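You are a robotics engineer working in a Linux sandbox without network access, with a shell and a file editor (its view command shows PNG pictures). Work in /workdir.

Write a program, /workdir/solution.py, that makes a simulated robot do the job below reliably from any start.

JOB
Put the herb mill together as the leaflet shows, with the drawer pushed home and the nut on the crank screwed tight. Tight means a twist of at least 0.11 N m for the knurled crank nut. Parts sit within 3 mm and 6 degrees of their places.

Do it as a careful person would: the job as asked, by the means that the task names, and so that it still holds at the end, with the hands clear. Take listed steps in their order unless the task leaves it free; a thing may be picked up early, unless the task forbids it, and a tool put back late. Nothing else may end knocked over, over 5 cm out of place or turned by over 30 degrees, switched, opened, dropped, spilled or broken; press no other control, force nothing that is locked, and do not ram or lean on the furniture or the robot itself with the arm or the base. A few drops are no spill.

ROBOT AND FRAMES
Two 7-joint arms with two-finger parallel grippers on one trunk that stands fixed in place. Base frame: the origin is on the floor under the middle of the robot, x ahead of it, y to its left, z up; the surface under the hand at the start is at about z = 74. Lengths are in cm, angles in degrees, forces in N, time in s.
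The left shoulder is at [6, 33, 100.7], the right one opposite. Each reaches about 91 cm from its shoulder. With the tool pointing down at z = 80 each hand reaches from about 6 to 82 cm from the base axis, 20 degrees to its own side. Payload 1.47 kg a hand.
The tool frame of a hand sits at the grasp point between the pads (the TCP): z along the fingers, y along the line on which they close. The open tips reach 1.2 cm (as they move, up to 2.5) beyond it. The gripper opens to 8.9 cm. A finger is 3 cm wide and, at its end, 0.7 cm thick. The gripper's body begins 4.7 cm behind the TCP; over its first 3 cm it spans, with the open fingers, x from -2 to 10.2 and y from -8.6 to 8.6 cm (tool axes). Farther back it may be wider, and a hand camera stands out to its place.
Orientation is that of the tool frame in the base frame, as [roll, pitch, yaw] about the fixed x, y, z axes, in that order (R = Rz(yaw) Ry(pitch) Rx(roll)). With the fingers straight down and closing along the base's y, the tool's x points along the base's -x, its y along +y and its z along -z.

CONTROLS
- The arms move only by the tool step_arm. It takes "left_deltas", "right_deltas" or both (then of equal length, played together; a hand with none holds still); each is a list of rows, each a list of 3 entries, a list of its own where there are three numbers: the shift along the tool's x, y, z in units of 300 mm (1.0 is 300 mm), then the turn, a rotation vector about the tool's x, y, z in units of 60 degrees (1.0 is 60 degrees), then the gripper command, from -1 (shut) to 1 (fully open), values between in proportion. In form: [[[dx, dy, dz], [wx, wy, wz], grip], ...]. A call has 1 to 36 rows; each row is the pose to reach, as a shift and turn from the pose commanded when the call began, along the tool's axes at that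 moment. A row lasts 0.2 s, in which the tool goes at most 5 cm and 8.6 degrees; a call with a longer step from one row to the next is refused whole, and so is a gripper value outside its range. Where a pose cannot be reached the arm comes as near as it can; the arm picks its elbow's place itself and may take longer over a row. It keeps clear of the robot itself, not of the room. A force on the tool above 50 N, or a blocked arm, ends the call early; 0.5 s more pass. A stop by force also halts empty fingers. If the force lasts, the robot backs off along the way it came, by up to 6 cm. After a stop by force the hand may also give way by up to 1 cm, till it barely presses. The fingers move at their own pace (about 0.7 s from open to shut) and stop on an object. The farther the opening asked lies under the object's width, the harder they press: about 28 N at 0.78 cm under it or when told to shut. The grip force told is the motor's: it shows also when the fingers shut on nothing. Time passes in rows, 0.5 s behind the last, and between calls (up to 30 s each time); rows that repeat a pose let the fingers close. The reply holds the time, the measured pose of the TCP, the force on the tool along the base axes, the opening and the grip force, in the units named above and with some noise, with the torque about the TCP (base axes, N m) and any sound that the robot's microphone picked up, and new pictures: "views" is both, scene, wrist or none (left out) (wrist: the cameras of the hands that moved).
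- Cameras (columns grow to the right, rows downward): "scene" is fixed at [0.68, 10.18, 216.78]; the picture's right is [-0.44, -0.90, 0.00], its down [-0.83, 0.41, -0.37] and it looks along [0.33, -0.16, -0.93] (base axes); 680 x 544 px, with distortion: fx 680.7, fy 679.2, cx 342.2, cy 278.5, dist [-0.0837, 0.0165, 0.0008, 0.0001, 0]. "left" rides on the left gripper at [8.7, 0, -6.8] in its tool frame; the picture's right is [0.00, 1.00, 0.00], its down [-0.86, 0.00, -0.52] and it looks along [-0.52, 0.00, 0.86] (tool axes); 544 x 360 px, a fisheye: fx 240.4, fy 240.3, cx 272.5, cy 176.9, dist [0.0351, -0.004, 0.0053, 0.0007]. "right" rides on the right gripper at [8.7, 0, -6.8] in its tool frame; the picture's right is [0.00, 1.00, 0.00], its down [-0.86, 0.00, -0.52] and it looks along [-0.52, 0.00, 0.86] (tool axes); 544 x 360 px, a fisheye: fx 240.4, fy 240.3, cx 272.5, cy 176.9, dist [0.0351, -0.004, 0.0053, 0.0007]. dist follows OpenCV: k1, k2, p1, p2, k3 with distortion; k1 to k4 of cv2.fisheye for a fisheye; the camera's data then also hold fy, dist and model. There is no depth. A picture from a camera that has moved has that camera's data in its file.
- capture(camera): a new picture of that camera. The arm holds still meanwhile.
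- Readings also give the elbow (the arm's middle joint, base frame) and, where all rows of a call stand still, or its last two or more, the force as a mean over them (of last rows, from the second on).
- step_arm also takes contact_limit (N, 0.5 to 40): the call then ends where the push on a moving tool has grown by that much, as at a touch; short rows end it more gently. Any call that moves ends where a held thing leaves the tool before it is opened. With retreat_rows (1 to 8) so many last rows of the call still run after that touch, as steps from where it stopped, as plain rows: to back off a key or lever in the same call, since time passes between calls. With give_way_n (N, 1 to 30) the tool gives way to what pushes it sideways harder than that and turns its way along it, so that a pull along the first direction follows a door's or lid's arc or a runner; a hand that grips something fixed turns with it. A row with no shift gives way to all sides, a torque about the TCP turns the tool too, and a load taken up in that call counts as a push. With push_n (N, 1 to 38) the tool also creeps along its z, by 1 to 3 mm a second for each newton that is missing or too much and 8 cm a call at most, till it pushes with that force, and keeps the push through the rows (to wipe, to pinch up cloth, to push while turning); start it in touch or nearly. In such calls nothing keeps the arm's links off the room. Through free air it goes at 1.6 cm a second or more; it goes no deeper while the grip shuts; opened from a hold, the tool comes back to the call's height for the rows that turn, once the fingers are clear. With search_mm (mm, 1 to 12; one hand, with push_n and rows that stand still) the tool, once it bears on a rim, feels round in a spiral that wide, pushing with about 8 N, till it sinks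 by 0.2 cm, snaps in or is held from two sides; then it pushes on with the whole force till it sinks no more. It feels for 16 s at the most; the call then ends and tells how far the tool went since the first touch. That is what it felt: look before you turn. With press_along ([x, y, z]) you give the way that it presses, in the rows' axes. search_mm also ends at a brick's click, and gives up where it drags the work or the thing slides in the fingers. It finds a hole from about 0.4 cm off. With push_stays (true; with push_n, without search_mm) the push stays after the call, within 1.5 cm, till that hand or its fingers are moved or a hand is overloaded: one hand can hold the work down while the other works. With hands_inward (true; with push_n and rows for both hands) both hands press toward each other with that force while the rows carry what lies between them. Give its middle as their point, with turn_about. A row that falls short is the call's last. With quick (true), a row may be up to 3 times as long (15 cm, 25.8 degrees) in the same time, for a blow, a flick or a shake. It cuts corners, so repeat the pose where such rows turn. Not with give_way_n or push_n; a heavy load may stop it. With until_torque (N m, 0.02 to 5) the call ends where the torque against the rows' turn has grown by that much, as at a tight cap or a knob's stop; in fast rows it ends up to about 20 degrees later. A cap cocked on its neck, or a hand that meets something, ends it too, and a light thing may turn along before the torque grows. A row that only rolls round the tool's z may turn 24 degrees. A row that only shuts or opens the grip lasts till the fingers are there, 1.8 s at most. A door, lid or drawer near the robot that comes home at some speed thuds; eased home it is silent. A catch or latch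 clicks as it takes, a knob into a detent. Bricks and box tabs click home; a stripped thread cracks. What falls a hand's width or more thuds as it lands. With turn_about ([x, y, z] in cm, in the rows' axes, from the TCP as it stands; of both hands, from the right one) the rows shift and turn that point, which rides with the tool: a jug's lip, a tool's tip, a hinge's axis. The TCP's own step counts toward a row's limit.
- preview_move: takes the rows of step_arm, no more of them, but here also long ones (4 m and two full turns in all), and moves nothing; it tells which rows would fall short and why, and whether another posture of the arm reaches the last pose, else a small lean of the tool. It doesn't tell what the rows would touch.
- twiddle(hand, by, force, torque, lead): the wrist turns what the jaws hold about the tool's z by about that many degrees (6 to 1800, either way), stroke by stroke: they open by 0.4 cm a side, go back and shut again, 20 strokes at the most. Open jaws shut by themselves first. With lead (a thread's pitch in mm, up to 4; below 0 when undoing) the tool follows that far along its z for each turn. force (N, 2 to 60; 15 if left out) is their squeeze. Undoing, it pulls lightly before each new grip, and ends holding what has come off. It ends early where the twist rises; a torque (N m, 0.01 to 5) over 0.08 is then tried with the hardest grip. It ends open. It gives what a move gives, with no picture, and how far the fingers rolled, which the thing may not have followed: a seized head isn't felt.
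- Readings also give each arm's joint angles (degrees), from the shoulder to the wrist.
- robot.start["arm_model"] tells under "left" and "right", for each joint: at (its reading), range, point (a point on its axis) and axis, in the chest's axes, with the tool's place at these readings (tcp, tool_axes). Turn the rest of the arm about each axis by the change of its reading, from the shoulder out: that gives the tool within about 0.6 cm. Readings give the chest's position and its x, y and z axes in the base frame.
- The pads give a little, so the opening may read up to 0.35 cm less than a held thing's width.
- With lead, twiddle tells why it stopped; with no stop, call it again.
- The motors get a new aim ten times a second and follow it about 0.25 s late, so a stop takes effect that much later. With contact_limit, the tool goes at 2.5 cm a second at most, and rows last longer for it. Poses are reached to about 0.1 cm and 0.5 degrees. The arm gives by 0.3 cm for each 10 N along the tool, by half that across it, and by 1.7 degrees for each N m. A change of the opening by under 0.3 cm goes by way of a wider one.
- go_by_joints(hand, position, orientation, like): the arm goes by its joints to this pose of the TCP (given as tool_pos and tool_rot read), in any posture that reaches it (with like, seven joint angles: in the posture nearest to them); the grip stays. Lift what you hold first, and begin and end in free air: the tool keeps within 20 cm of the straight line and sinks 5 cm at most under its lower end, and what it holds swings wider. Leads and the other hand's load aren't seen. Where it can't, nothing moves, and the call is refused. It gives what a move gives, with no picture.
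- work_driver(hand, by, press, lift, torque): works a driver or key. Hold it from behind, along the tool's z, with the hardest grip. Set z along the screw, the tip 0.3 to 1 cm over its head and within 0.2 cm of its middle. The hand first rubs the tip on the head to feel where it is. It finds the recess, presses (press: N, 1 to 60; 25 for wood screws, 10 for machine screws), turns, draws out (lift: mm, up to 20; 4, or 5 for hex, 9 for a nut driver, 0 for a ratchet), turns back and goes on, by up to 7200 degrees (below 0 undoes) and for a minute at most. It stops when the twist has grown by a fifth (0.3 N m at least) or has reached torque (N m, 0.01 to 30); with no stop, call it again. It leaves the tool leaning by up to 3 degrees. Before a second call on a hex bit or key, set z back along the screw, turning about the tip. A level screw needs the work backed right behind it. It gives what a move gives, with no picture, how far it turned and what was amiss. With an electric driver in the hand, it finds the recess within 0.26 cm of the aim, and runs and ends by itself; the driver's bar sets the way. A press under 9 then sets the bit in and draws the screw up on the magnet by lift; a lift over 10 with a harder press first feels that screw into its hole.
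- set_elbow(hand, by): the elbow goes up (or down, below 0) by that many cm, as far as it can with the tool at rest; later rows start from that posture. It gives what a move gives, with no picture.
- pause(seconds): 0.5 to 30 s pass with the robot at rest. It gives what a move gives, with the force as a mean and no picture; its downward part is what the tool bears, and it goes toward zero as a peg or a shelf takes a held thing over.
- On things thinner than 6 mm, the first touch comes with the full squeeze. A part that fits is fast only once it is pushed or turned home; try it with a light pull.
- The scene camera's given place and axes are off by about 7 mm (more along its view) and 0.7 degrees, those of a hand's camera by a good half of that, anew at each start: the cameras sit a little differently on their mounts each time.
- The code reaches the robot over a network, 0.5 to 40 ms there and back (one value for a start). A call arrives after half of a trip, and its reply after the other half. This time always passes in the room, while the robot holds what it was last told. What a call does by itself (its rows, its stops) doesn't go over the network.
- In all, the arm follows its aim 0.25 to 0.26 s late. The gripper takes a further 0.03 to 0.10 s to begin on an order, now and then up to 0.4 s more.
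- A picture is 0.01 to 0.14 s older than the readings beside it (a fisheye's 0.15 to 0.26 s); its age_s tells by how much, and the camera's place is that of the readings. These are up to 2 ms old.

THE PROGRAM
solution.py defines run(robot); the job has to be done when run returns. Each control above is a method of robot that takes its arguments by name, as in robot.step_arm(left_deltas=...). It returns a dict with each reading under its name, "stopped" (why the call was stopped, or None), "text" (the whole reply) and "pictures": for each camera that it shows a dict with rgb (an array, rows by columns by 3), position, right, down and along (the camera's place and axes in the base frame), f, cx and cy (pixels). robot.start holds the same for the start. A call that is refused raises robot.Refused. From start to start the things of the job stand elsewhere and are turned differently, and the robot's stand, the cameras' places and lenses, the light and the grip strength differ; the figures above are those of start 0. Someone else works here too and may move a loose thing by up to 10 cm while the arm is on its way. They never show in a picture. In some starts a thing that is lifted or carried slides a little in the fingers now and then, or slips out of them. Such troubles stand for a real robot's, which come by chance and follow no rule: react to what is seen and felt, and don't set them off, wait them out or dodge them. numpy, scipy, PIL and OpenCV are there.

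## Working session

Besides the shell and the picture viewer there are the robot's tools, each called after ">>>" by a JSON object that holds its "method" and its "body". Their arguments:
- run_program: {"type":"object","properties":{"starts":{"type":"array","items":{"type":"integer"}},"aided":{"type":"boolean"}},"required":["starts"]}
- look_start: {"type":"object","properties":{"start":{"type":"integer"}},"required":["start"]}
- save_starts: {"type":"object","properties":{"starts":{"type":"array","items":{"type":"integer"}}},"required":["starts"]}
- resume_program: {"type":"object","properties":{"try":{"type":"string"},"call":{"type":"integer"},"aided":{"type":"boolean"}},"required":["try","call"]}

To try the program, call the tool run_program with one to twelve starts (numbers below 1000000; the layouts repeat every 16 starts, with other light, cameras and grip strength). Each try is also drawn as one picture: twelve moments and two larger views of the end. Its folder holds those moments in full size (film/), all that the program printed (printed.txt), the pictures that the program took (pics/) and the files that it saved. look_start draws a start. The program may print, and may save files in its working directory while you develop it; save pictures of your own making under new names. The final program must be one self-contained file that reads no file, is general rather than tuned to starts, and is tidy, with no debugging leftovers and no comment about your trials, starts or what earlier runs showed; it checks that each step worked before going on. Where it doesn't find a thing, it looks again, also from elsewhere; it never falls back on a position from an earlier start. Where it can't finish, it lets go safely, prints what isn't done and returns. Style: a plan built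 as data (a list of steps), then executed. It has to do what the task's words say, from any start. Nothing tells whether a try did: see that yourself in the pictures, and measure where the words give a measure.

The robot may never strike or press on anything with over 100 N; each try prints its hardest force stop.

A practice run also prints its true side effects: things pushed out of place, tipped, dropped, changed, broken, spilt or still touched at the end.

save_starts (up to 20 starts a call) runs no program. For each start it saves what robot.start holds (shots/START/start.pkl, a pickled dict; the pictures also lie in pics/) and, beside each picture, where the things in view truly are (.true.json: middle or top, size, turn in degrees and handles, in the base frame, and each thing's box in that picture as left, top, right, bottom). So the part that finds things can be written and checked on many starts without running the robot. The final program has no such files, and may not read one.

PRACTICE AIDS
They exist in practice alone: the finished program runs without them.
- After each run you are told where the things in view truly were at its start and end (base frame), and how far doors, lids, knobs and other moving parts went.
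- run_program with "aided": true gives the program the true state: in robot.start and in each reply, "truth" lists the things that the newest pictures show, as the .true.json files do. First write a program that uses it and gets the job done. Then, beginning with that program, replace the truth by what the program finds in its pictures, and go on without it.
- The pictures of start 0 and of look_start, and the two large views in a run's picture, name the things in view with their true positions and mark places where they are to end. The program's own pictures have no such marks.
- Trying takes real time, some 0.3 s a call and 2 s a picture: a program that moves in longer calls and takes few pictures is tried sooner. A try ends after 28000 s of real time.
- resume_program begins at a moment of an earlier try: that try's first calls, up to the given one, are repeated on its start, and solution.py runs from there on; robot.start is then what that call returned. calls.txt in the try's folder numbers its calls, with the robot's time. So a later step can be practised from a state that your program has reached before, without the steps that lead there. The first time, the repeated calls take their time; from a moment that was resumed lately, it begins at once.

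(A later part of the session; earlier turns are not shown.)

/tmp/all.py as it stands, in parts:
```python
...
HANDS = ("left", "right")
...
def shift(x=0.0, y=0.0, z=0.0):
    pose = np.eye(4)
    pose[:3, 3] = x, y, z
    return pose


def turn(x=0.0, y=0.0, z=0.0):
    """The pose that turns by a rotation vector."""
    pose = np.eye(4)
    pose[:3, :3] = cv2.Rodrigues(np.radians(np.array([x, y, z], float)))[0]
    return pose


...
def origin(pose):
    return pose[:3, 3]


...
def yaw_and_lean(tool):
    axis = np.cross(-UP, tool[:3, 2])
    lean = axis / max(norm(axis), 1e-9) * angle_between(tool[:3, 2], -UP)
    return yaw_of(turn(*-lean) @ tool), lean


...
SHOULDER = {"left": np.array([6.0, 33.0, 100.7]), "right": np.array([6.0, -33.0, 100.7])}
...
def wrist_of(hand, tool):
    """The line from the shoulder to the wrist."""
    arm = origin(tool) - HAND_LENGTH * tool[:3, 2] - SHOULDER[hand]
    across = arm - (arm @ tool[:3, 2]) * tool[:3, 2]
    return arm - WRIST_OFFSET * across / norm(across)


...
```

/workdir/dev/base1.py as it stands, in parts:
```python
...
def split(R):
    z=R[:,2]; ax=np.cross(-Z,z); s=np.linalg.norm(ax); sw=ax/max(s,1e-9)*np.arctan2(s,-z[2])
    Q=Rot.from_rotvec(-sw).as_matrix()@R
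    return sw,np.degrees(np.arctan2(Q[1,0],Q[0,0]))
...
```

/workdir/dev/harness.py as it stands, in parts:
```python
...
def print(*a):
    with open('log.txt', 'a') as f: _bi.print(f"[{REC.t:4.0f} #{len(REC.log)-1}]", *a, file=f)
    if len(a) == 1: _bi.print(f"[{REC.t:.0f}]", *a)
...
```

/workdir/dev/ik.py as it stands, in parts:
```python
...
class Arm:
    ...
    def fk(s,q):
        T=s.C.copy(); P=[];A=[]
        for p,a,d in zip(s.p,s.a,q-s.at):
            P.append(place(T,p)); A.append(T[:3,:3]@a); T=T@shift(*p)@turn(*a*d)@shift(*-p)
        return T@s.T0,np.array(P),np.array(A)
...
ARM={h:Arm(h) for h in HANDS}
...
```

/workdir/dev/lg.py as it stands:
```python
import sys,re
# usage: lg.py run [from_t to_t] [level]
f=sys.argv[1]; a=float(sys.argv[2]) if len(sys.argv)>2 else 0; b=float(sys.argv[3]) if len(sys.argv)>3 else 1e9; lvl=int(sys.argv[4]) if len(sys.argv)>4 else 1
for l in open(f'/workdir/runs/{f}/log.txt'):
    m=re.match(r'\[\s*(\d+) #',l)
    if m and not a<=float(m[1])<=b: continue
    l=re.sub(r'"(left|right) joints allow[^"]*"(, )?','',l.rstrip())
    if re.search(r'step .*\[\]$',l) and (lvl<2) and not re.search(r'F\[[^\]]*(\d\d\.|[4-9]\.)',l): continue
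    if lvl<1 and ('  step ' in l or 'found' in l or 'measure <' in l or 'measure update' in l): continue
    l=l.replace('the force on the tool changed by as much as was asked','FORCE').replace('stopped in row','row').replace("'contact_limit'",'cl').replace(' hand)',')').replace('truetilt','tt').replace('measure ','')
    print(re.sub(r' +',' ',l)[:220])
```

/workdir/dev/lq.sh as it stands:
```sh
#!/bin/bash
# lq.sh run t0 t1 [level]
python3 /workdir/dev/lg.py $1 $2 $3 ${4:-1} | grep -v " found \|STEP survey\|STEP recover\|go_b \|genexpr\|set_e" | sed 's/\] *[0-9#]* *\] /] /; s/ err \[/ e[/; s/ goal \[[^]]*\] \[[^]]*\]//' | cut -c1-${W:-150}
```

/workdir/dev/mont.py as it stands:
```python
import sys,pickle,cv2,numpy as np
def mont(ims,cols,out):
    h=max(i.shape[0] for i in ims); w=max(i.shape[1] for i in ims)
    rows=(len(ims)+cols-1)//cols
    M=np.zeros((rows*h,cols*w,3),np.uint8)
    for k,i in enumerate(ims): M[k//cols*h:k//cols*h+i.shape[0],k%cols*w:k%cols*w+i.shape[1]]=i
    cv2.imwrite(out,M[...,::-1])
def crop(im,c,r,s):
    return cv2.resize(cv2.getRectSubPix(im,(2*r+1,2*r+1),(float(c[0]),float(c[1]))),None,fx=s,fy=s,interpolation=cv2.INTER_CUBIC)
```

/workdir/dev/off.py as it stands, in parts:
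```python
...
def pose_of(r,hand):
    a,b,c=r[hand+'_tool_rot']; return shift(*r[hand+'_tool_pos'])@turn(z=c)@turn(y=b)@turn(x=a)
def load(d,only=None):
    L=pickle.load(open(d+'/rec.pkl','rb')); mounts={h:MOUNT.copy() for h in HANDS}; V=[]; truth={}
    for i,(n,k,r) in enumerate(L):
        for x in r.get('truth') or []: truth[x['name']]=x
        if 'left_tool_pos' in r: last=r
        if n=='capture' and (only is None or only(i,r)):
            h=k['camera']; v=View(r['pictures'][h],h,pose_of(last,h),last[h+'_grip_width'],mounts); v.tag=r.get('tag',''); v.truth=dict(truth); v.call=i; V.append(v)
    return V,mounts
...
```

```bash
cd /workdir && cat dev/off.py && ls runs/021_start146 runs/021_start146/film | head -60 && cat > dev/t21.py <<'EOF'
from ik import *
run,call=sys.argv[1],int(sys.argv[2])
L=pickle.load(open(f'/workdir/runs/{run}/rec.pkl','rb'))
last=[r for n,k,r in L[:call] if 'left_elbow' in r][-1]
n,k,r=L[call]
print(r['text'])
for h in HANDS:
    print(h,'before',last[h+'_tool_pos'],last[h+'_tool_rot'],last[h+'_joint angles'])
    print(ARM[h].fk(np.array(r[h+'_joint angles']))[1].round(1))
    if h+'_deltas' in k:
        B=pose_of(last,h)
        for i,(a,b,g) in enumerate(k[h+'_deltas']):
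            p=B@shift(*np.array(a)*30)@turn(*np.array(b)*60); print(i+1,origin(p).round(1),np.round(yaw_and_lean(p)[0]),yaw_and_lean(p)[1].round())
for t in r.get('truth') or last.get('truth') or []: print(t['name'],t['centre'],t.get('yaw'))
EOF
cd dev && python3 t21.py 021_start146 45
```

```text
import pickle,glob,sys,time,json,os
sys.path.insert(0,'/workdir/dev')
_src=''.join(open(f).read() for f in sorted(glob.glob('/workdir/src/[1-9]*.py')))
exec(compile(_src,'/tmp/all.py','exec')); open('/tmp/all.py','w').write(_src)
from mont import mont
np.set_printoptions(precision=2, suppress=True, linewidth=200)
TRUE = {BODY: 'herb mill body', DRAWER: 'powder drawer', RING: 'ring burr', SPINDLE: 'burr spindle', HOPPER: 'brass hopper', COVER: 'hopper cover', CRANK: 'mill crank', NUT: 'knurled crank nut'}
PERIOD={BODY:360,DRAWER:360,RING:180,SPINDLE:90,HOPPER:1e-3,COVER:1e-3,CRANK:360,NUT:1e-3}
def true_pose(name,truth):
    t = truth.get(TRUE.get(name,name))
    if t is None: return None
    return standing(*t['centre'][:2], t['yaw'], t['foot_top_z'][0]) @ shift(x=-3.7 * (name == CRANK))
def pose_of(r,hand):
    a,b,c=r[hand+'_tool_rot']; return shift(*r[hand+'_tool_pos'])@turn(z=c)@turn(y=b)@turn(x=a)
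def load(d,only=None):
    L=pickle.load(open(d+'/rec.pkl','rb')); mounts={h:MOUNT.copy() for h in HANDS}; V=[]; truth={}
    for i,(n,k,r) in enumerate(L):
        for x in r.get('truth') or []: truth[x['name']]=x
        if 'left_tool_pos' in r: last=r
        if n=='capture' and (only is None or only(i,r)):
            h=k['camera']; v=View(r['pictures'][h],h,pose_of(last,h),last[h+'_grip_width'],mounts); v.tag=r.get('tag',''); v.truth=dict(truth); v.call=i; V.append(v)
    return V,mounts
def err(name,pose,truth):
    T=true_pose(name,truth); return np.r_[origin(pose)-origin(T),wrap(yaw_of(pose)-yaw_of(T),PERIOD[name]),tilt_of(pose)-truth[TRUE[name]]['tilt']]
def overlay(v,items,size=400,covers=(),full=False,gamma=.7):
    U=[];C=[]
    for shape,pose in items:
        p,g,gap,cl=v.match(shape,pose,2,covers); U.append(v.project(p)); C.append(cl*np.exp(-.5*(gap/.8)**2))
    u=np.vstack(U); c=np.concatenate(C); rgb=v.lens['rgb']
    if full or not len(u): im=cv2.resize(rgb,None,fx=size/544,fy=size/544,interpolation=cv2.INTER_CUBIC); q=(u+.5)*size/544-.5
    else:
        lo,hi=u.min(0),u.max(0); ctr=np.round((lo+hi)/2); r=int((hi-lo).max()/2+8); k=size/(2*r+1)
        im=cv2.resize(cv2.getRectSubPix(rgb,(2*r+1,2*r+1),tuple(map(float,ctr))),(size,size),interpolation=cv2.INTER_CUBIC); q=(u-ctr+r+.5)*k-.5
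    im=(255*(im/255.)**gamma).astype(np.uint8)
    for a,w in zip(q,c): cv2.circle(im,(int(round(a[0]*8)),int(round(a[1]*8))),9,(int(255*(1-w)),int(255*w),0),-1,cv2.LINE_AA,3)
    return im
COL=sorted(glob.glob('/workdir/runs/01[34]_start*'))
runs/021_start146:
calls.txt
film
film.png
log.txt
meas.pkl
pics
printed.txt
rec.pkl
scene119.pkl
scene269.pkl
scene319.pkl
scene46.pkl
solution.py

runs/021_start146/film:
00_0s.png
01_29s.png
02_73s.png
03_124s.png
04_181s.png
05_229s.png
06_318s.png
07_411s.png
08_509s.png
09_646s.png
10_847s.png
11_1008s.png
time: 117.2
left_tool_pos: [37.86, -6.62, 80.19]
left_tool_rot: [-179.7, 0.2, -50.0]
left_ft_force: [-0.4, 0.3, 1.1]
left_ft_torque: [-0.01, -0.02, 0.0]
left_grip_width: 0.0
left_gripper_force: 18.2
left_joint angles: [9.1, 28.8, 44.5, 117.8, -29.1, 44.8, 21.5]
left_elbow: [22.73, 26.26, 124.53]
right_tool_pos: [56.06, -44.0, 102.97]
right_tool_rot: [-179.9, 0.2, -0.3]
right_ft_force: [-0.2, 0.1, 0.7]
right_ft_torque: [-0.01, -0.01, 0.0]
right_grip_width: 8.9
right_gripper_force: 0.1
right_joint angles: [0.7, 6.9, -14.1, 98.5, 1.8, 75.0, -13.4]
right_elbow: [14.5, -34.35, 129.08]
left joints allow a turn about the tool's z of: [220.0, -170.0]
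chest position: [-0.0, 0.01, 100.71]
chest axes: [[1.0, -0.0001, 0.0], [0.0001, 1.0, 0.0], [0.0, 0.0, 1.0]]
stops so far: 1, the hardest at 50 N
stopped in row 10 (left hand): the force on the tool passed its limit at 50 N (the readings are from after the stop); the commanded pose is now the measured one
left before [47.84, 9.67, 78.05] [-179.8, 0.2, -25.2] [-7.4, 24.2, 36.7, 125.3, -23.9, 37.6, 21.0]
[[  6.   33.  100.7]
 [  6.   33.  100.7]
 [ 19.9  30.8 126.4]
 [ 22.6  26.6 124.6]
 [ 35.4   0.5 104.9]
 [ 35.4   0.5 104.9]
 [ 37.9  -6.7  95.2]]
1 [47.8  9.7 80.2] -25.0 [ 0.  0. -0.]
2 [47.8  9.7 80.2] -25.0 [ 0.  0. -0.]
3 [46.3  7.2 80.2] -29.0 [ 0.  0. -0.]
4 [44.7  4.6 80. ] -33.0 [ 0.  0. -0.]
5 [43.2  2.1 80. ] -37.0 [ 0.  0. -0.]
6 [41.6 -0.4 80. ] -41.0 [ 0.  0. -0.]
7 [40.1 -2.9 80. ] -44.0 [ 0.  0. -0.]
8 [38.5 -5.4 80. ] -48.0 [ 0.  0. -0.]
9 [37.  -7.9 80. ] -52.0 [ 0.  0. -0.]
10 [ 35.4 -10.4  80.2] -56.0 [ 0.  0. -0.]
11 [ 33.8 -12.9  80.2] -60.0 [ 0.  0. -0.]
12 [ 33.8 -12.9  80.2] -60.0 [ 0.  0. -0.]
13 [ 33.8 -12.9  80.2] -60.0 [ 0.  0. -0.]
14 [ 33.8 -12.9  80.2] -60.0 [ 0.  0. -0.]
right before [56.08, -44.01, 102.96] [-179.9, 0.2, -0.3] [0.7, 6.9, -14.1, 98.5, 1.8, 75.0, -13.4]
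[[  6.  -33.  100.7]
 [  6.  -33.  100.7]
 [  9.5 -33.  129.8]
 [ 14.6 -34.2 129.2]
 [ 48.7 -42.3 127.7]
 [ 48.7 -42.3 127.7]
 [ 56.1 -44.1 118. ]]
herb mill body [60.5, 0.1, 78.8] 82.0
powder drawer [52.9, 37.5, 77.0] -84.0
ring burr [70.5, 20.3, 75.1] 121.0
burr spindle [59.1, 22.6, 81.4] -84.0
brass hopper [62.6, -31.9, 77.6] -40.0
hopper cover [69.1, -14.9, 75.2] 143.0
mill crank [37.4, -8.6, 75.9] 92.0
knurled crank nut [37.1, -31.1, 74.9] -117.0
crank board [59.7, -34.4, 74.5] -90.0
burr board [53.8, 30.1, 75.5] -84.0
```

```bash
cd /workdir && W=260 dev/lq.sh 021_start146 115 260; cat runs/021_start146/printed.txt | tail -30; sed -n 1,12p runs/021_start146/log.txt | cut -c1-200
```

```text
[ 115 #44] PICK crank False left lean 0 twist 4 w 2.36 e[-0.01 -0.04 -0. 0.8 ] tt 0
[ 115 #44] PUT crank [ 30.13 -19.23 74. ] 0
[ 117 #45] step make_room/set_aside/put_down {} l [37.86 -6.62 80.19] F[-0.4, 0.3, 1.1] w0.0 ['row 10 (left): the force on the tool passed its limit at 50 N (the readings are from after the stop)']
[ 118 #46] slide the drawer into the body: the crank slipped out of the fingers
[ 137 #59] SUSPECTS crank [[38.0, -11.0, 76.0], [53.0, 36.0, 77.0], [61.0, 0.0, 84.0] [ 36.63 -10.01 78.05] [37.4, -8.6, 75.9]
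[ 171 #66] HUNT 3v r10 score 0.59 crank 0.77 [37.42 -8.64 75.9 ] tilt 0 e[ 0.05 -0.07 0. 0.39] tt 0
[ 171 #66] HUNT 3v r10 score 0.59 crank 0.78 [37.42 -8.64 75.9 ] tilt 0 e[ 0.05 -0.07 0. 0.38] tt 0
[ 171 #66] STEP slide_drawer_in real 367
[ 171 #66] DRAW left [60.49 0.11 74. ] -> [52. 4. 74.]
[ 187 #70] check_body body 0.64 [60.45 0.17 74. ] yaw 82.3 tilt 0.0 moved [-0.04 0.06 -0. ] e[-0.05 0.07 -0. 0.27] tt 0
[ 196 #73] step slide_drawer_in/make_room/draw_body {} l [58.83 3.79 85.06] F[23.2, -6.3, 7.7] w6.07 []
[ 198 #74] step slide_drawer_in/make_room/draw_body {} l [59.45 3.11 83.89] F[3.6, 0.4, 4.2] w6.04 []
[ 198 #75] step slide_drawer_in/make_room/draw_body {} l [59.49 3.19 83.83] F[5.1, 0.6, 3.9] w6.0 []
[ 229 #89] study_body body 0.75 [52.53 2.56 74. ] yaw 84.2 tilt 0.0 moved [ 0.53 -1.44 0. ] e[ 0.03 -0.04 0. 0.21] tt 0
[ 229 #89] body [52.53 2.56 74. ] 84.2 e[ 0.03 -0.04 0. 0.21] tt 0
[ 238 #92] update drawer 0.76 [52.83 37.49 74.8 ] yaw -83.6 tilt 0.0 moved [-0.03 -0.03 -0. ] e[-0.07 -0.01 0. 0.43] tt 0
[ 238 #92] PICK drawer True False
[ 238 #92] STEP set_aside drawer real 452
[ 242 #94] update drawer 0.82 [52.85 37.46 74.8 ] yaw -84.2 tilt 0.0 moved [ 0.01 -0.02 -0. ] e[-0.05 -0.04 -0. -0.24] tt 0
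[ 250 #101] PICK drawer False left lean 0 twist 0 w 5.59 e[-0.05 0.03 -0.01 -0.1 ] tt 0
[ 250 #101] PUT drawer [33.49 12.01 74. ] 0
[ 256 #103] step fetch/set_aside/put_down {cl: 3} l [32.44 12.65 77.65] F[0.3, 0.2, -0.2] w5.59 ['row 10 (left): FORCE']
[118] slide the drawer into the body: the crank slipped out of the fingers
[283] slide the drawer into the body: the drawer slipped out of the fingers
[548] put the crank on the square: the crank slipped out of the fingers
[641] start the nut on its thread: the nut slipped out of the fingers
[1008] The herb mill is put together.
[   0 #0]  STEP survey  real 0
[   8 #2]       go_b survey/park {'hand': 'left'} l [ 55.99  44.01 103.07] F[0.8, 1.0, -0.4] w8.9 []
[  16 #4]       go_b survey/park {'hand': 'right'} r [ 56.03 -44.02 102.97] F[-0.6, -0.1, -0.4] w8.9 []
[  37 #18]       go_b look_around/look/park {'hand': 'right'} r [ 56.   -43.96 103.03] F[-0.8, 0.0, 0.4] w8.9 []
[  78 #34]    body [60.49  0.11 74.  ] 82.2 err [-0.01  0.01 -0.    0.19] truetilt 0
[  78 #34]    found spindle 0.71 [59.05 22.54 81.48] tilt 0 err [-0.05 -0.06  0.   -0.92] truetilt 0
[  78 #34]    found drawer 0.79 [52.89 37.51 77.  ] tilt 0 err [-0.03  0.01 -0.   -0.22] truetilt 0
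[  78 #34]    found hopper 0.77 [ 62.55 -31.89  77.6 ] tilt 0 err [-0.05  0.01  0.   -0.  ] truetilt 0
[  78 #34]    found cover 0.90 [ 69.11 -14.86  75.22] tilt 0 err [0.01 0.04 0.   0.  ] truetilt 0
[  78 #34]    found crank 0.79 [48.2   6.05 75.9 ] tilt 0 err [-0.03  0.02  0.   -0.52] truetilt 0
[  78 #34]    found ring burr 0.70 [70.55 20.35 75.1 ] tilt 0 err [ 0.05  0.05  0.   62.37] truetilt 0
[  78 #34]    found nut 0.78 [ 37.05 -31.04  74.89] tilt 0 err [-0.04  0.06 -0.   -0.  ] truetilt 0
```

View /workdir/runs/021_start146/film/03_124s.png

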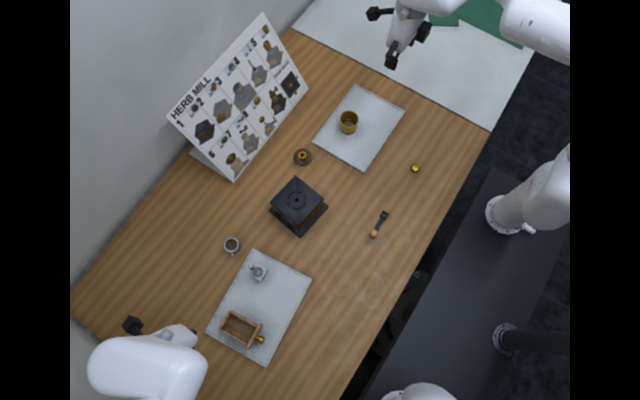

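```bash
cd /workdir && cat > dev/t22.py <<'EOF'
from ik import *
run=sys.argv[1]
L=pickle.load(open(f'/workdir/runs/{run}/rec.pkl','rb'))
for c in range(int(sys.argv[2]),int(sys.argv[3])):
    n,k,r=L[c]
    if 'left_elbow' not in r: continue
    h='left'; T=pose_of(r,h); P=ARM[h].fk(np.array(r[h+'_joint angles']))[1]
    print(c,r['tag'],origin(T),T[:3,2],'q',r[h+'_joint angles'],'F',r[h+'_ft_force'],'\n    elbow',P[3].round(1),'wrist',P[5].round(1),P[6].round(1),'model',(wrist_of(h,T)+SHOULDER[h]).round(1), r['stopped'], [l for l in r['text'].split('\n') if 'leant' in l or 'sound' in l or 'heard' in l])
for t in r.get('truth') or []: print(t['name'],t['centre'],t.get('yaw'))
EOF
cd dev && python3 t22.py 021_start126 314 328; W=200 ./lq.sh 021_start126 0 2000 | grep -n "#31[0-9]\|#32[0-9]"
```

```text
314 set_aside/pick/park [ 56.  44. 103.] [ 0.  0. -1.] q [-11.8, 6.5, -0.6, 98.8, 0.0, 74.7, -12.5] F [-0.4, 0.5, 0.6] 
    elbow [ 14.3  34.8 129.2] wrist [ 48.6  42.3 127.7] [ 56.  44. 118.] model [ 48.6  42.3 127.7] None []
315 fetch/set_aside/pick [ 61.18 -13.15  82.85] [-0.24 -0.79 -0.56] q [1.7, 64.8, 42.4, 70.4, 24.3, 49.4, -104.0] F [0.2, 0.3, 0.0] 
    elbow [ 34.   28.6 109.7] wrist [59.8  7.8 97.8] [64.8 -1.2 91.2] model [59.9  8.7 96.5] None []
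317 fetch/set_aside/pick [ 61.14 -13.15  82.  ] [-0.24 -0.79 -0.56] q [1.8, 65.6, 42.3, 70.3, 24.2, 48.9, -104.7] F [0.2, 0.3, -0.3] 
    elbow [ 34.2  28.6 109.3] wrist [59.7  7.8 97.1] [64.8 -1.2 90.4] model [59.8  8.7 95.8] None []
318 fetch/set_aside/pick [ 61.15 -13.02  77.85] [-0.24 -0.79 -0.56] q [2.6, 70.2, 41.7, 68.5, 23.6, 47.4, -107.1] F [-0.9, 0.2, 0.0] 
    elbow [ 34.7  28.2 106.9] wrist [59.7  7.7 93.2] [64.8 -1.1 86.3] model [59.8  8.6 92. ] None ['the left forearm leant on something, up to 7 N']
319 fetch/set_aside/pick [ 61.15 -13.03  77.85] [-0.24 -0.79 -0.56] q [2.6, 70.2, 41.7, 68.5, 23.6, 47.4, -107.1] F [0.4, 0.0, 0.8] 
    elbow [ 34.7  28.2 106.9] wrist [59.7  7.7 93.2] [64.8 -1.1 86.3] model [59.8  8.6 92. ] None ['the left forearm leant on something, up to 5 N']
320 fetch/set_aside/pick [ 61.17 -13.03  77.86] [-0.24 -0.79 -0.56] q [2.6, 70.2, 41.8, 68.7, 23.7, 47.2, -107.2] F [-0.2, -0.3, -0.2] 
    elbow [ 34.7  28.2 106.9] wrist [59.6  7.6 93.2] [64.7 -1.2 86.2] model [59.7  8.6 92. ] None ['the left forearm leant on something, up to 8 N']
321 fetch/set_aside/pick [ 61.11 -12.99  77.86] [-0.24 -0.79 -0.56] q [2.4, 70.0, 41.8, 69.1, 23.7, 46.9, -107.3] F [0.3, -0.1, -0.3] 
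    elbow [ 34.7  28.3 107. ] wrist [59.6  7.7 93.2] [64.7 -1.  86.2] model [59.6  8.6 92. ] None ['the left forearm leant on something, up to 8 N']
322 fetch/set_aside/pick [ 61.02 -12.94  77.87] [-0.24 -0.79 -0.56] q [2.3, 69.8, 41.9, 69.4, 23.8, 46.8, -107.4] F [-0.3, 0.4, -0.3] 
    elbow [ 34.7  28.3 107.1] wrist [59.5  7.7 93.3] [64.6 -1.1 86.3] model [59.5  8.6 92. ] None ['the left forearm leant on something, up to 9 N']
323 fetch/set_aside/pick [ 60.96 -12.96  77.86] [-0.24 -0.79 -0.56] q [2.3, 69.8, 41.9, 69.4, 23.8, 46.9, -107.3] F [-0.3, -1.0, -0.2] 
    elbow [ 34.7  28.3 107.1] wrist [59.5  7.7 93.3] [64.6 -1.1 86.3] model [59.5  8.6 92. ] None ['the left forearm leant on something, up to 13 N']
324 fetch/set_aside/put_down [40.73 -8.24 78.81] [-0.53  0.3  -0.79] q [42.3, 60.0, 5.9, 56.1, 5.4, 100.3, 16.4] F [-0.2, 0.1, -1.2] 
    elbow [ 26.3  13.8 110.8] wrist [ 49.9 -11.  102.8] [ 48.7 -12.8  90.7] model [ 50.1 -10.8 102.7] None ['the left forearm leant on something, up to 9 N', 'heard: thud']
325 fetch/set_aside/put_down [40.74 -8.19 76.9 ] [-0.53  0.3  -0.79] q [42.3, 61.6, 5.9, 56.4, 5.2, 98.4, 16.1] F [0.3, 0.3, 0.0] 
    elbow [ 26.5  13.6 110. ] wrist [ 49.9 -11.  100.9] [ 48.7 -12.8  88.8] model [ 50.1 -10.8 100.8] stopped in row 9 (left hand): the force on the tool changed by as much as was asked; the commanded pose now lies on the row's line, as far along as the tool got []
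326 set_aside/put_down/release [40.85 -8.17 76.92] [-0.53  0.3  -0.79] q [42.2, 61.8, 5.9, 56.1, 5.2, 98.5, 16.0] F [0.3, -0.2, 0.3] 
    elbow [ 26.6  13.6 109.9] wrist [ 50.  -11.  100.9] [ 48.8 -12.7  88.7] model [ 50.2 -10.7 100.9] None []
327 set_aside/put_down/release [40.76 -8.26 81.87] [-0.53  0.3  -0.79] q [42.1, 57.8, 6.3, 55.0, 5.4, 103.5, 16.9] F [0.2, 0.2, 0.0] 
    elbow [ 26.1  14.1 111.9] wrist [ 49.9 -11.  105.9] [ 48.7 -12.8  93.8] model [ 50.2 -10.7 105.8] None []
herb mill body [52.2, 10.5, 78.8] 66.0
powder drawer [54.3, 9.6, 78.4] 66.0
ring burr [52.2, 10.5, 84.1] -114.0
burr spindle [52.2, 10.5, 87.5] -107.0
brass hopper [52.1, 10.4, 87.0] -27.0
hopper cover [52.2, 10.4, 90.4] 165.0
mill crank [40.7, -4.7, 75.2] -5.0
knurled crank nut [38.7, -7.3, 75.4] 64.0
crank board [64.1, -20.8, 74.5] -95.0
125:[ 590 #312] HUNT 3v r10 score 0.65 nut 0.55 [ 60.57 -14.44 75.85] tilt 166 [[60.6, -14.4, 75.7], 0]
126:[ 590 #312] HUNT 3v r10 score 0.62 nut 0.83 [ 60.56 -14.39 75.69] tilt 0 e[-0.05 0.01 -0. -0. ] tt 0
127:[ 590 #312] STEP set_aside nut real 998
128:[ 621 #316] update nut 0.55 [ 60.47 -14.59 76.71] yaw -47.5 tilt 165.7 moved [-0. 0.05 -0.01] e[-0.13 -0.19 1.91 0. ] tt 0
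129:[ 624 #318] step fetch/set_aside/pick {cl: 5} l [ 61.15 -13.02 77.85] F[-0.9, 0.2, 0.0] w5.01 ['the left forearm leant on something, up to 7 N']
130:[ 624 #319] step fetch/set_aside/pick {} l [ 61.15 -13.03 77.85] F[0.4, 0.0, 0.8] w5.01 ['the left forearm leant on something, up to 5 N']
131:[ 625 #320] step fetch/set_aside/pick {} l [ 61.17 -13.03 77.86] F[-0.2, -0.3, -0.2] w5.01 ['the left forearm leant on something, up to 8 N']
132:[ 626 #321] step fetch/set_aside/pick {} l [ 61.11 -12.99 77.86] F[0.3, -0.1, -0.3] w5.01 ['the left forearm leant on something, up to 8 N']
133:[ 626 #322] step fetch/set_aside/pick {} l [ 61.02 -12.94 77.87] F[-0.3, 0.4, -0.3] w5.01 ['the left forearm leant on something, up to 9 N']
134:[ 628 #323] step fetch/set_aside/pick {} l [ 60.96 -12.96 77.86] F[-0.3, -1.0, -0.2] w2.79 ['the left forearm leant on something, up to 13 N']
135:[ 628 #323] PICK nut False left lean 110 twist -70 w 2.79 e[-0.13 -0.18 1.97 -0. ] tt 0
136:[ 628 #323] PUT nut [39.99 -7.42 75.17] 72
137:[ 633 #324] step fetch/set_aside/put_down {} l [40.73 -8.24 78.81] F[-0.2, 0.1, -1.2] w2.78 ['the left forearm leant on something, up to 9 N', 'heard: thud']
138:[ 635 #325] step fetch/set_aside/put_down {cl: 3} l [40.74 -8.19 76.9 ] F[0.3, 0.3, 0.0] w2.78 ['row 9 (left): FORCE']
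```

```bash
cd /workdir && cat dev/t20.py dev/t14.py dev/sub.py; sed -n 1,60p src/3b_hunt.py; grep -n "def cells_of" -A6 src/*.py; grep -n "^CELL\|^GRID\|^BORDER" src/*.py
```

```text
from off import *
d='/workdir/runs/021_start155'
V,mounts=load(d,lambda i,r:i in(122,124,144,146,148,150,280,282))
M=pickle.load(open(d+'/meas.pkl','rb')); mounts.update(M[-1][8]); ims=[]
for v in V:
    T=true_pose(RING,v.truth); c=v.project(place(T,[(0,0,1)]))[0]
    im=cv2.resize(cv2.getRectSubPix(v.lens['rgb'],(130,130),tuple(map(float,c))),(290,290),interpolation=cv2.INTER_CUBIC); ims.append((255*(im/255.)**.7).astype(np.uint8))
    detail,turns=DETAILS[RING]
    print(v.call,[round(fit([v],detail,T@turn(z=by),(0,0,0,0,0,3),(2,),[(SHAPES[RING],T@turn(z=by))],T)[1],2) for by in range(0,180,12)])
cv2.imwrite('/tmp/a.png',np.vstack([np.hstack(ims[:4]),np.hstack(ims[4:])])[...,::-1])
from off import *
def cases(run,kind=('scrutinise','hunt')):
    d='/workdir/runs/'+run; M=[m for m in pickle.load(open(d+'/meas.pkl','rb')) if m[1] in kind]; V,mounts=load(d)
    for m in M:
        call,_,name,point,radius,r,poses,seated,mo,stand=m[:10]; mounts.update(mo)
        f=max((f for f in glob.glob(d+'/scene*.pkl') if int(f.split('scene')[-1][:-4])<=call),key=lambda f:int(f.split('scene')[-1][:-4]),default=None) or sorted(glob.glob(d+'/scene*.pkl'))[0]
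        S=Scene(); S.__dict__.update(pickle.load(open(f,'rb'))[0]); S.poses=dict(poses); S.seated=seated; S.poses.pop(name,None)
        yield call,name,point,radius,S,[v for v in V if v.call<=call],(m[10] if len(m)>10 else 3)
def trial(S,name,views,point,radius,n=2):
    t=time.time(); R=S.hunt(name,views,point,radius); T=views[-1].truth[TRUE[name]]
    print(name,'true',T['centre'],T['tilt'],len(views),f'{time.time()-t:.1f}s',' | '.join(f'{sc:.2f} {sup:.2f} d{norm(place(q,SHAPES[name].middle)-T["centre"]):.1f} t{tilt_of(q):.0f}' for sc,sup,q in R[:4]),flush=True)
    return R[0][2]
def sheet(name,views,q,size=200): return np.vstack([overlay(v,[(SHAPES[name],q)],size) if v.shows(place(q,SHAPES[name].points)).mean()>.2 else np.zeros((size,size,3),np.uint8) for v in views])
if __name__=='__main__':
    for run,k in (('018_start0',1),('018_start3',1),('018_start3',2),('018_start12',1),('018_start9',2),('018_start9',3),('018_start9',4)):
        call,name,point,radius,S,V,n=list(cases(run))[k]; c=np.array(V[-1].truth[TRUE[name]]['centre'])
        trial(S,name,V[-3:],c+(3,-2,0),10)
        t=time.time(); print('   suspects',[round(norm(p-c),1) for p in S.suspects(name,[v for v in V if 'tour' in v.tag][-8:])],round(time.time()-t))
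def sub(f,a,b,n=1):
    f='/workdir/'+f
    s=open(f).read(); assert s.count(a)>=1,(f,a); assert n==0 or s.count(a)==n,(f,a,s.count(a)); open(f,'w').write(s.replace(a,b))

def cut(f,a,b,new):
    f='/workdir/'+f; s=open(f).read(); assert s.count(a)==1,(a,s.count(a)); i=s.index(a); j=s.index(b,i+1) if b else len(s); open(f,'w').write(s[:i]+new+s[j:])


@lru_cache(maxsize=None)
def sketches(shape, count=200, size=40):
    """A shape's visible edges from all round: the directions, a few points and tangents for each, and a weight."""
    z, angle = np.linspace(-0.995, 0.995, count), 2.4 * np.arange(count)
    directions = np.c_[np.sqrt(1 - z ** 2) * np.cos(angle), np.sqrt(1 - z ** 2) * np.sin(angle), z]
    edges, lengths = [], []
    for direction in directions:
        eye = shape.middle + 25 * direction
        points, along = shape.edges(eye)
        seen = np.flatnonzero(~shape.hides(points, eye) & (np.abs(along @ direction) < 0.85))
        chosen = seen[np.linspace(0, len(seen) - 1, size).astype(int)]
        edges.append([points[chosen] - shape.middle, along[chosen]])
        lengths.append(len(seen))
    return directions.astype(np.float32), np.array(edges, np.float32), np.array(lengths) / np.mean(lengths)


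class Strays:
    """The sharp edges in a view that neither a known thing nor the ignored points account for."""

    def __init__(self, view, things, ignored):
        self.view, self.eye, self.fields = view, np.float32(origin(view.eye)), {}
        known, depth = np.zeros(view.framed.shape, np.uint8), np.full(view.framed.shape, 50, np.float32)
        for shape, pose in things:
            skin = place(pose, shape.skin(0.2))
            known[view.pixels_of(view.match(shape, pose, 2, things)[0])] = 1
            np.minimum.at(depth, view.pixels_of(skin), norm(skin - self.eye))
        usable = view.framed & ~view.covered_by(view.fingers)
        self.depth = np.where(usable, cv2.erode(depth, np.ones((3, 3))) + 0.8, 0)
        known[view.pixels_of(ignored[self.sees(ignored)])] = 1
        edges = np.dstack(edge_field(view.image, 1))
        slope = np.sqrt(norm(edges)) + 1e-6
        clarity = np.clip((slope - 0.7 * cv2.GaussianBlur(slope, (0, 0), 3) - 0.012) / 0.03, 0, 1)
        self.edges = edges * (clarity * (usable & (cv2.dilate(known, np.ones((5, 5))) == 0)) / slope ** 2)[..., None]

    def sees(self, points):
        return norm(points - self.eye) < self.depth[self.view.pixels_of(points)]

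    def density(self, points):
        """How many stray edges there are round each point, and whether the point is in sight."""
        seen = self.sees(points)
        return seen * cv2.GaussianBlur(norm(self.edges), (0, 0), 10)[self.view.pixels_of(points)], seen

    def score(self, shape, middles, turns, blur):
        """How well many poses of a shape agree with the edges, and whether each is in the picture."""
        if blur not in self.fields:
            field = cv2.GaussianBlur(self.edges, (0, 0), blur) * max(blur, 1.2)
            self.fields[blur] = field / np.maximum(norm(field), 1)[..., None]
        view, scores = self.view, np.zeros(len(middles))
        framed = view.framed[view.pixels_of(middles)]
        middles, turns = middles[framed], turns[framed]
        directions, edges, weights = sketches(shape)
        nearest = (np.einsum("ni,nij->nj", self.eye - middles, turns) @ directions.T).argmax(axis=1)
        back = np.ascontiguousarray(turns.transpose(0, 2, 1))
        points = edges[nearest, 0] @ back + middles[:, None]
        moves = np.stack([view.project(middles + 0.1 * axis) - view.project(middles) for axis in np.eye(3)], axis=1)
        u, v = np.moveaxis(edges[nearest, 1] @ (back @ np.float32(moves)), -1, 0)
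        pixels = view.pixels_of(points)
        cosine, sine = np.moveaxis(self.fields[blur][pixels], -1, 0)
src/3_vision.py:142:def cells_of(points):
src/3_vision.py-143-    """Row and column in the maps of the table."""
src/3_vision.py-144-    cells = np.round((np.asarray(points)[..., :2] - CORNER) / CELL).astype(int)
src/3_vision.py-145-    return tuple(np.moveaxis(np.clip(cells, 0, np.array(GRID) - 1), -1, 0))
src/3_vision.py-146-
src/3_vision.py-147-
src/3_vision.py-148-def disc(radius):
src/3_vision.py:137:CELL, CORNER, GRID = 0.25, np.array([16.0, -72.0]), (352, 592)
src/3_vision.py:138:CELLS = np.dstack([*(CORNER[:, None, None] + CELL * np.indices(GRID)), np.full(GRID, TABLE)])
```

```bash
cd /workdir && sed -n 1,150p src/3_vision.py
```

```text
# --------------------------------------------------------------------------------------- vision

MOUNT = np.array([[0, -0.8558, -0.5173, 8.68], [1, 0, 0, 0], [0, -0.5173, 0.8558, -6.76], [0, 0, 0, 1]])
IMAGE_CIRCLE, LAST_ROW = 262, 322


class View:
    """A picture from a hand camera. mounts holds the cameras' poses on the tools, as calibrated."""

    def __init__(self, picture, hand, tool, width, mounts):
        self.lens, self.hand, self.tool, self.width, self.mounts = picture, hand, tool, width, mounts
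        self.image = cv2.GaussianBlur(picture["rgb"].astype(np.float32), (0, 0), 0.6)
        rows, columns = np.indices(self.image.shape[:2])
        self.framed = (np.hypot(columns - picture["cx"], rows - picture["cy"]) < IMAGE_CIRCLE)
        self.framed &= (rows > 4) & (rows < LAST_ROW)
        self.framed[:, [0, -1]] = False
        self.fingers = [place(tool, block.corners()) for block in finger_blocks(width)]

    @property
    def eye(self):
        return self.tool @ self.mounts[self.hand]

    def project(self, points):
        x, y, z = np.moveaxis(place(inverse(self.eye), points), -1, 0)
        radius = np.maximum(np.hypot(x, y), 1e-9)
        off_axis = np.minimum(np.arctan2(radius, z), 1.5)
        scale = off_axis * np.polyval([*self.lens["dist"][::-1], 1], off_axis ** 2) / radius
        return np.stack([self.lens["f"] * scale * x + self.lens["cx"],
                         self.lens["fy"] * scale * y + self.lens["cy"]], axis=-1)

    def pixels_of(self, points):
        """The rows and columns of points, kept within the picture."""
        height, width = self.framed.shape
        columns, rows = np.moveaxis(self.project(points).round().astype(int), -1, 0)
        return np.clip(rows, 0, height - 1), np.clip(columns, 0, width - 1)

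    def covered_by(self, clouds):
        """The pixels taken up by convex things, each given as points."""
        mask = np.zeros(self.framed.shape, np.uint8)
        for points in clouds:
            hull = cv2.convexHull(self.project(points).round().astype(np.int32))
            cv2.fillConvexPoly(mask, hull, 1)
            cv2.polylines(mask, [hull], True, 1, 5)
        return mask > 0

    def shows(self, points):
        """Which points lie in the picture and are not behind the fingers."""
        pixels = self.pixels_of(points)
        beside = np.abs(place(inverse(self.tool), points)[:, 1]) > self.width / 2 - 0.05
        return self.framed[pixels] & ~(beside & self.covered_by(self.fingers)[pixels])

    def colours(self, pixels):
        pixels = pixels.astype(np.float32)
        return cv2.remap(self.image, pixels[..., 0], pixels[..., 1], cv2.INTER_CUBIC)

    def seek_edges(self, pixels, normals, reach):
        """Looks across each expected edge for a real one: how far off it is and how clear, 0 to 1."""
        steps = np.arange(-reach - 1, reach + 1.01, 0.5)
        line = pixels[:, None] + normals[:, None] * steps[:, None]
        along = normals[:, None, ::-1] * [1, -1]
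        profile = sum(self.colours(line + k * along) for k in (-1, 0, 1)) / 3
        slope = norm(profile[:, 2:] - profile[:, :-2]) / (profile.mean(axis=(1, 2))[:, None] + 25)
        before, middle, after = slope[:, :-2], slope[:, 1:-1], slope[:, 2:]
        steps = steps[2:-2]
        merit = np.minimum(middle, 0.25) ** 0.7 * np.exp(-0.5 * (steps / (0.6 * reach)) ** 2)
        merit *= (middle > before) & (middle >= after)
        best = np.arange(len(pixels)), merit.argmax(axis=1)
        bend = np.minimum(before[best] - 2 * middle[best] + after[best], -1e-6)
        clarity = np.clip((middle[best] - 0.03) / 0.1, 0, 1) * (merit[best] > 0)
        return (steps[best[1]] + 0.25 * (before[best] - after[best]) / bend) * (clarity > 0), clarity

    def match(self, shape, pose, reach, covers=()):
        """The shape's visible edge points, with how each one's picture moves across its edge."""
        eye = origin(self.eye)
        local, along = shape.edges(place(inverse(pose), eye))
        points, along = place(pose, local), along @ pose[:3, :3].T
        seen = self.shows(points)
        for other, at in [(shape, pose), *covers]:
            seen[seen] = ~other.hides(place(inverse(at), points[seen]), place(inverse(at), eye))
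        points, along = points[seen], along[seen]
        pixels = self.project(points)
        moves = np.stack([self.project(points + 0.01 * axis) - pixels for axis in np.eye(3)], axis=1) / 0.01
        tangents = np.einsum("ni,nij->nj", along, moves)
        kept = norm(tangents) > 0.3 * self.lens["f"] / norm(points - eye)
        if not kept.any():
            return np.zeros((0, 3)), np.zeros((0, 3)), np.zeros(0), np.zeros(0)
        normals = tangents[kept, ::-1] * [-1, 1] / norm(tangents[kept])[:, None]
        gradients = np.einsum("nij,nj->ni", moves[kept], normals)
        return (points[kept], gradients, *self.seek_edges(pixels[kept], normals, reach))


def nudged(pose, change):
    return pose @ shift(*change[:3]) @ turn(*change[3:])


def fit(views, shape, pose, slack, reaches=(5, 3, 2, 2), covers=(), pivot=None, mount_slack=None):
    """Moves a shape until its edges lie on those in the views.

    slack is the doubt about the pose: three shifts and three turns about the pivot. With mount_slack
    the cameras' mounts are corrected too. Returns the pose and the share of its edges that were found.
    """
    def effect(points, gradients, frame):
        turning = np.radians(np.cross(points - origin(frame), gradients))
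        return np.c_[gradients @ frame[:3, :3], turning @ frame[:3, :3]]

    pivot = shift(*origin(pose)) if pivot is None else pivot
    offset, mounts = inverse(pivot) @ pose, views[0].mounts
    first_mounts = dict(mounts)
    doubts = np.r_[slack, mount_slack, mount_slack] if mount_slack else np.array(slack)
    stiffness, state, support = 0.3 / np.maximum(doubts, 1e-4) ** 2, np.zeros(len(doubts)), 0.0
    for reach in reaches:
        rows, gaps, clarities = [], [], []
        for view in views:
            points, gradients, gap, clarity = view.match(shape, pose, reach, covers)
            row = effect(points, gradients, nudged(pivot, state[:6]))
            if mount_slack:
                row = np.hstack([row] + [-effect(points, gradients, view.eye) * (view.hand == h) for h in HANDS])
            rows.append(row), gaps.append(gap), clarities.append(clarity)
        rows, gaps, clarities = np.vstack(rows), np.concatenate(gaps), np.concatenate(clarities)
        if len(gaps) < 6:
            return pose, 0.0
        change = np.zeros(len(state))
        for _ in range(8):
            weights = clarities ** 2 / (1 + ((gaps - rows @ change) / (0.2 * reach)) ** 2)
            change = np.linalg.solve(rows.T @ (rows * weights[:, None]) + np.diag(stiffness),
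                                     rows.T @ (weights * gaps) - stiffness * state)
        state += change
        pose = nudged(pivot, state[:6]) @ offset
        if mount_slack:
            mounts.update({h: nudged(first_mounts[h], c) for h, c in zip(HANDS, state[6:].reshape(2, 6))})
        support = np.mean(clarities * np.exp(-0.5 * ((gaps - rows @ change) / 0.8) ** 2))
    return pose, support


CELL, CORNER, GRID = 0.25, np.array([16.0, -72.0]), (352, 592)
CELLS = np.dstack([*(CORNER[:, None, None] + CELL * np.indices(GRID)), np.full(GRID, TABLE)])
LEVEL, DIRECTIONS, BORDER = 0.4, 8, 96


def cells_of(points):
    """Row and column in the maps of the table."""
    cells = np.round((np.asarray(points)[..., :2] - CORNER) / CELL).astype(int)
    return tuple(np.moveaxis(np.clip(cells, 0, np.array(GRID) - 1), -1, 0))


def disc(radius):
    size = 2 * int(round(radius / CELL)) + 1
    return cv2.getStructuringElement(cv2.MORPH_ELLIPSE, (size, size))
```

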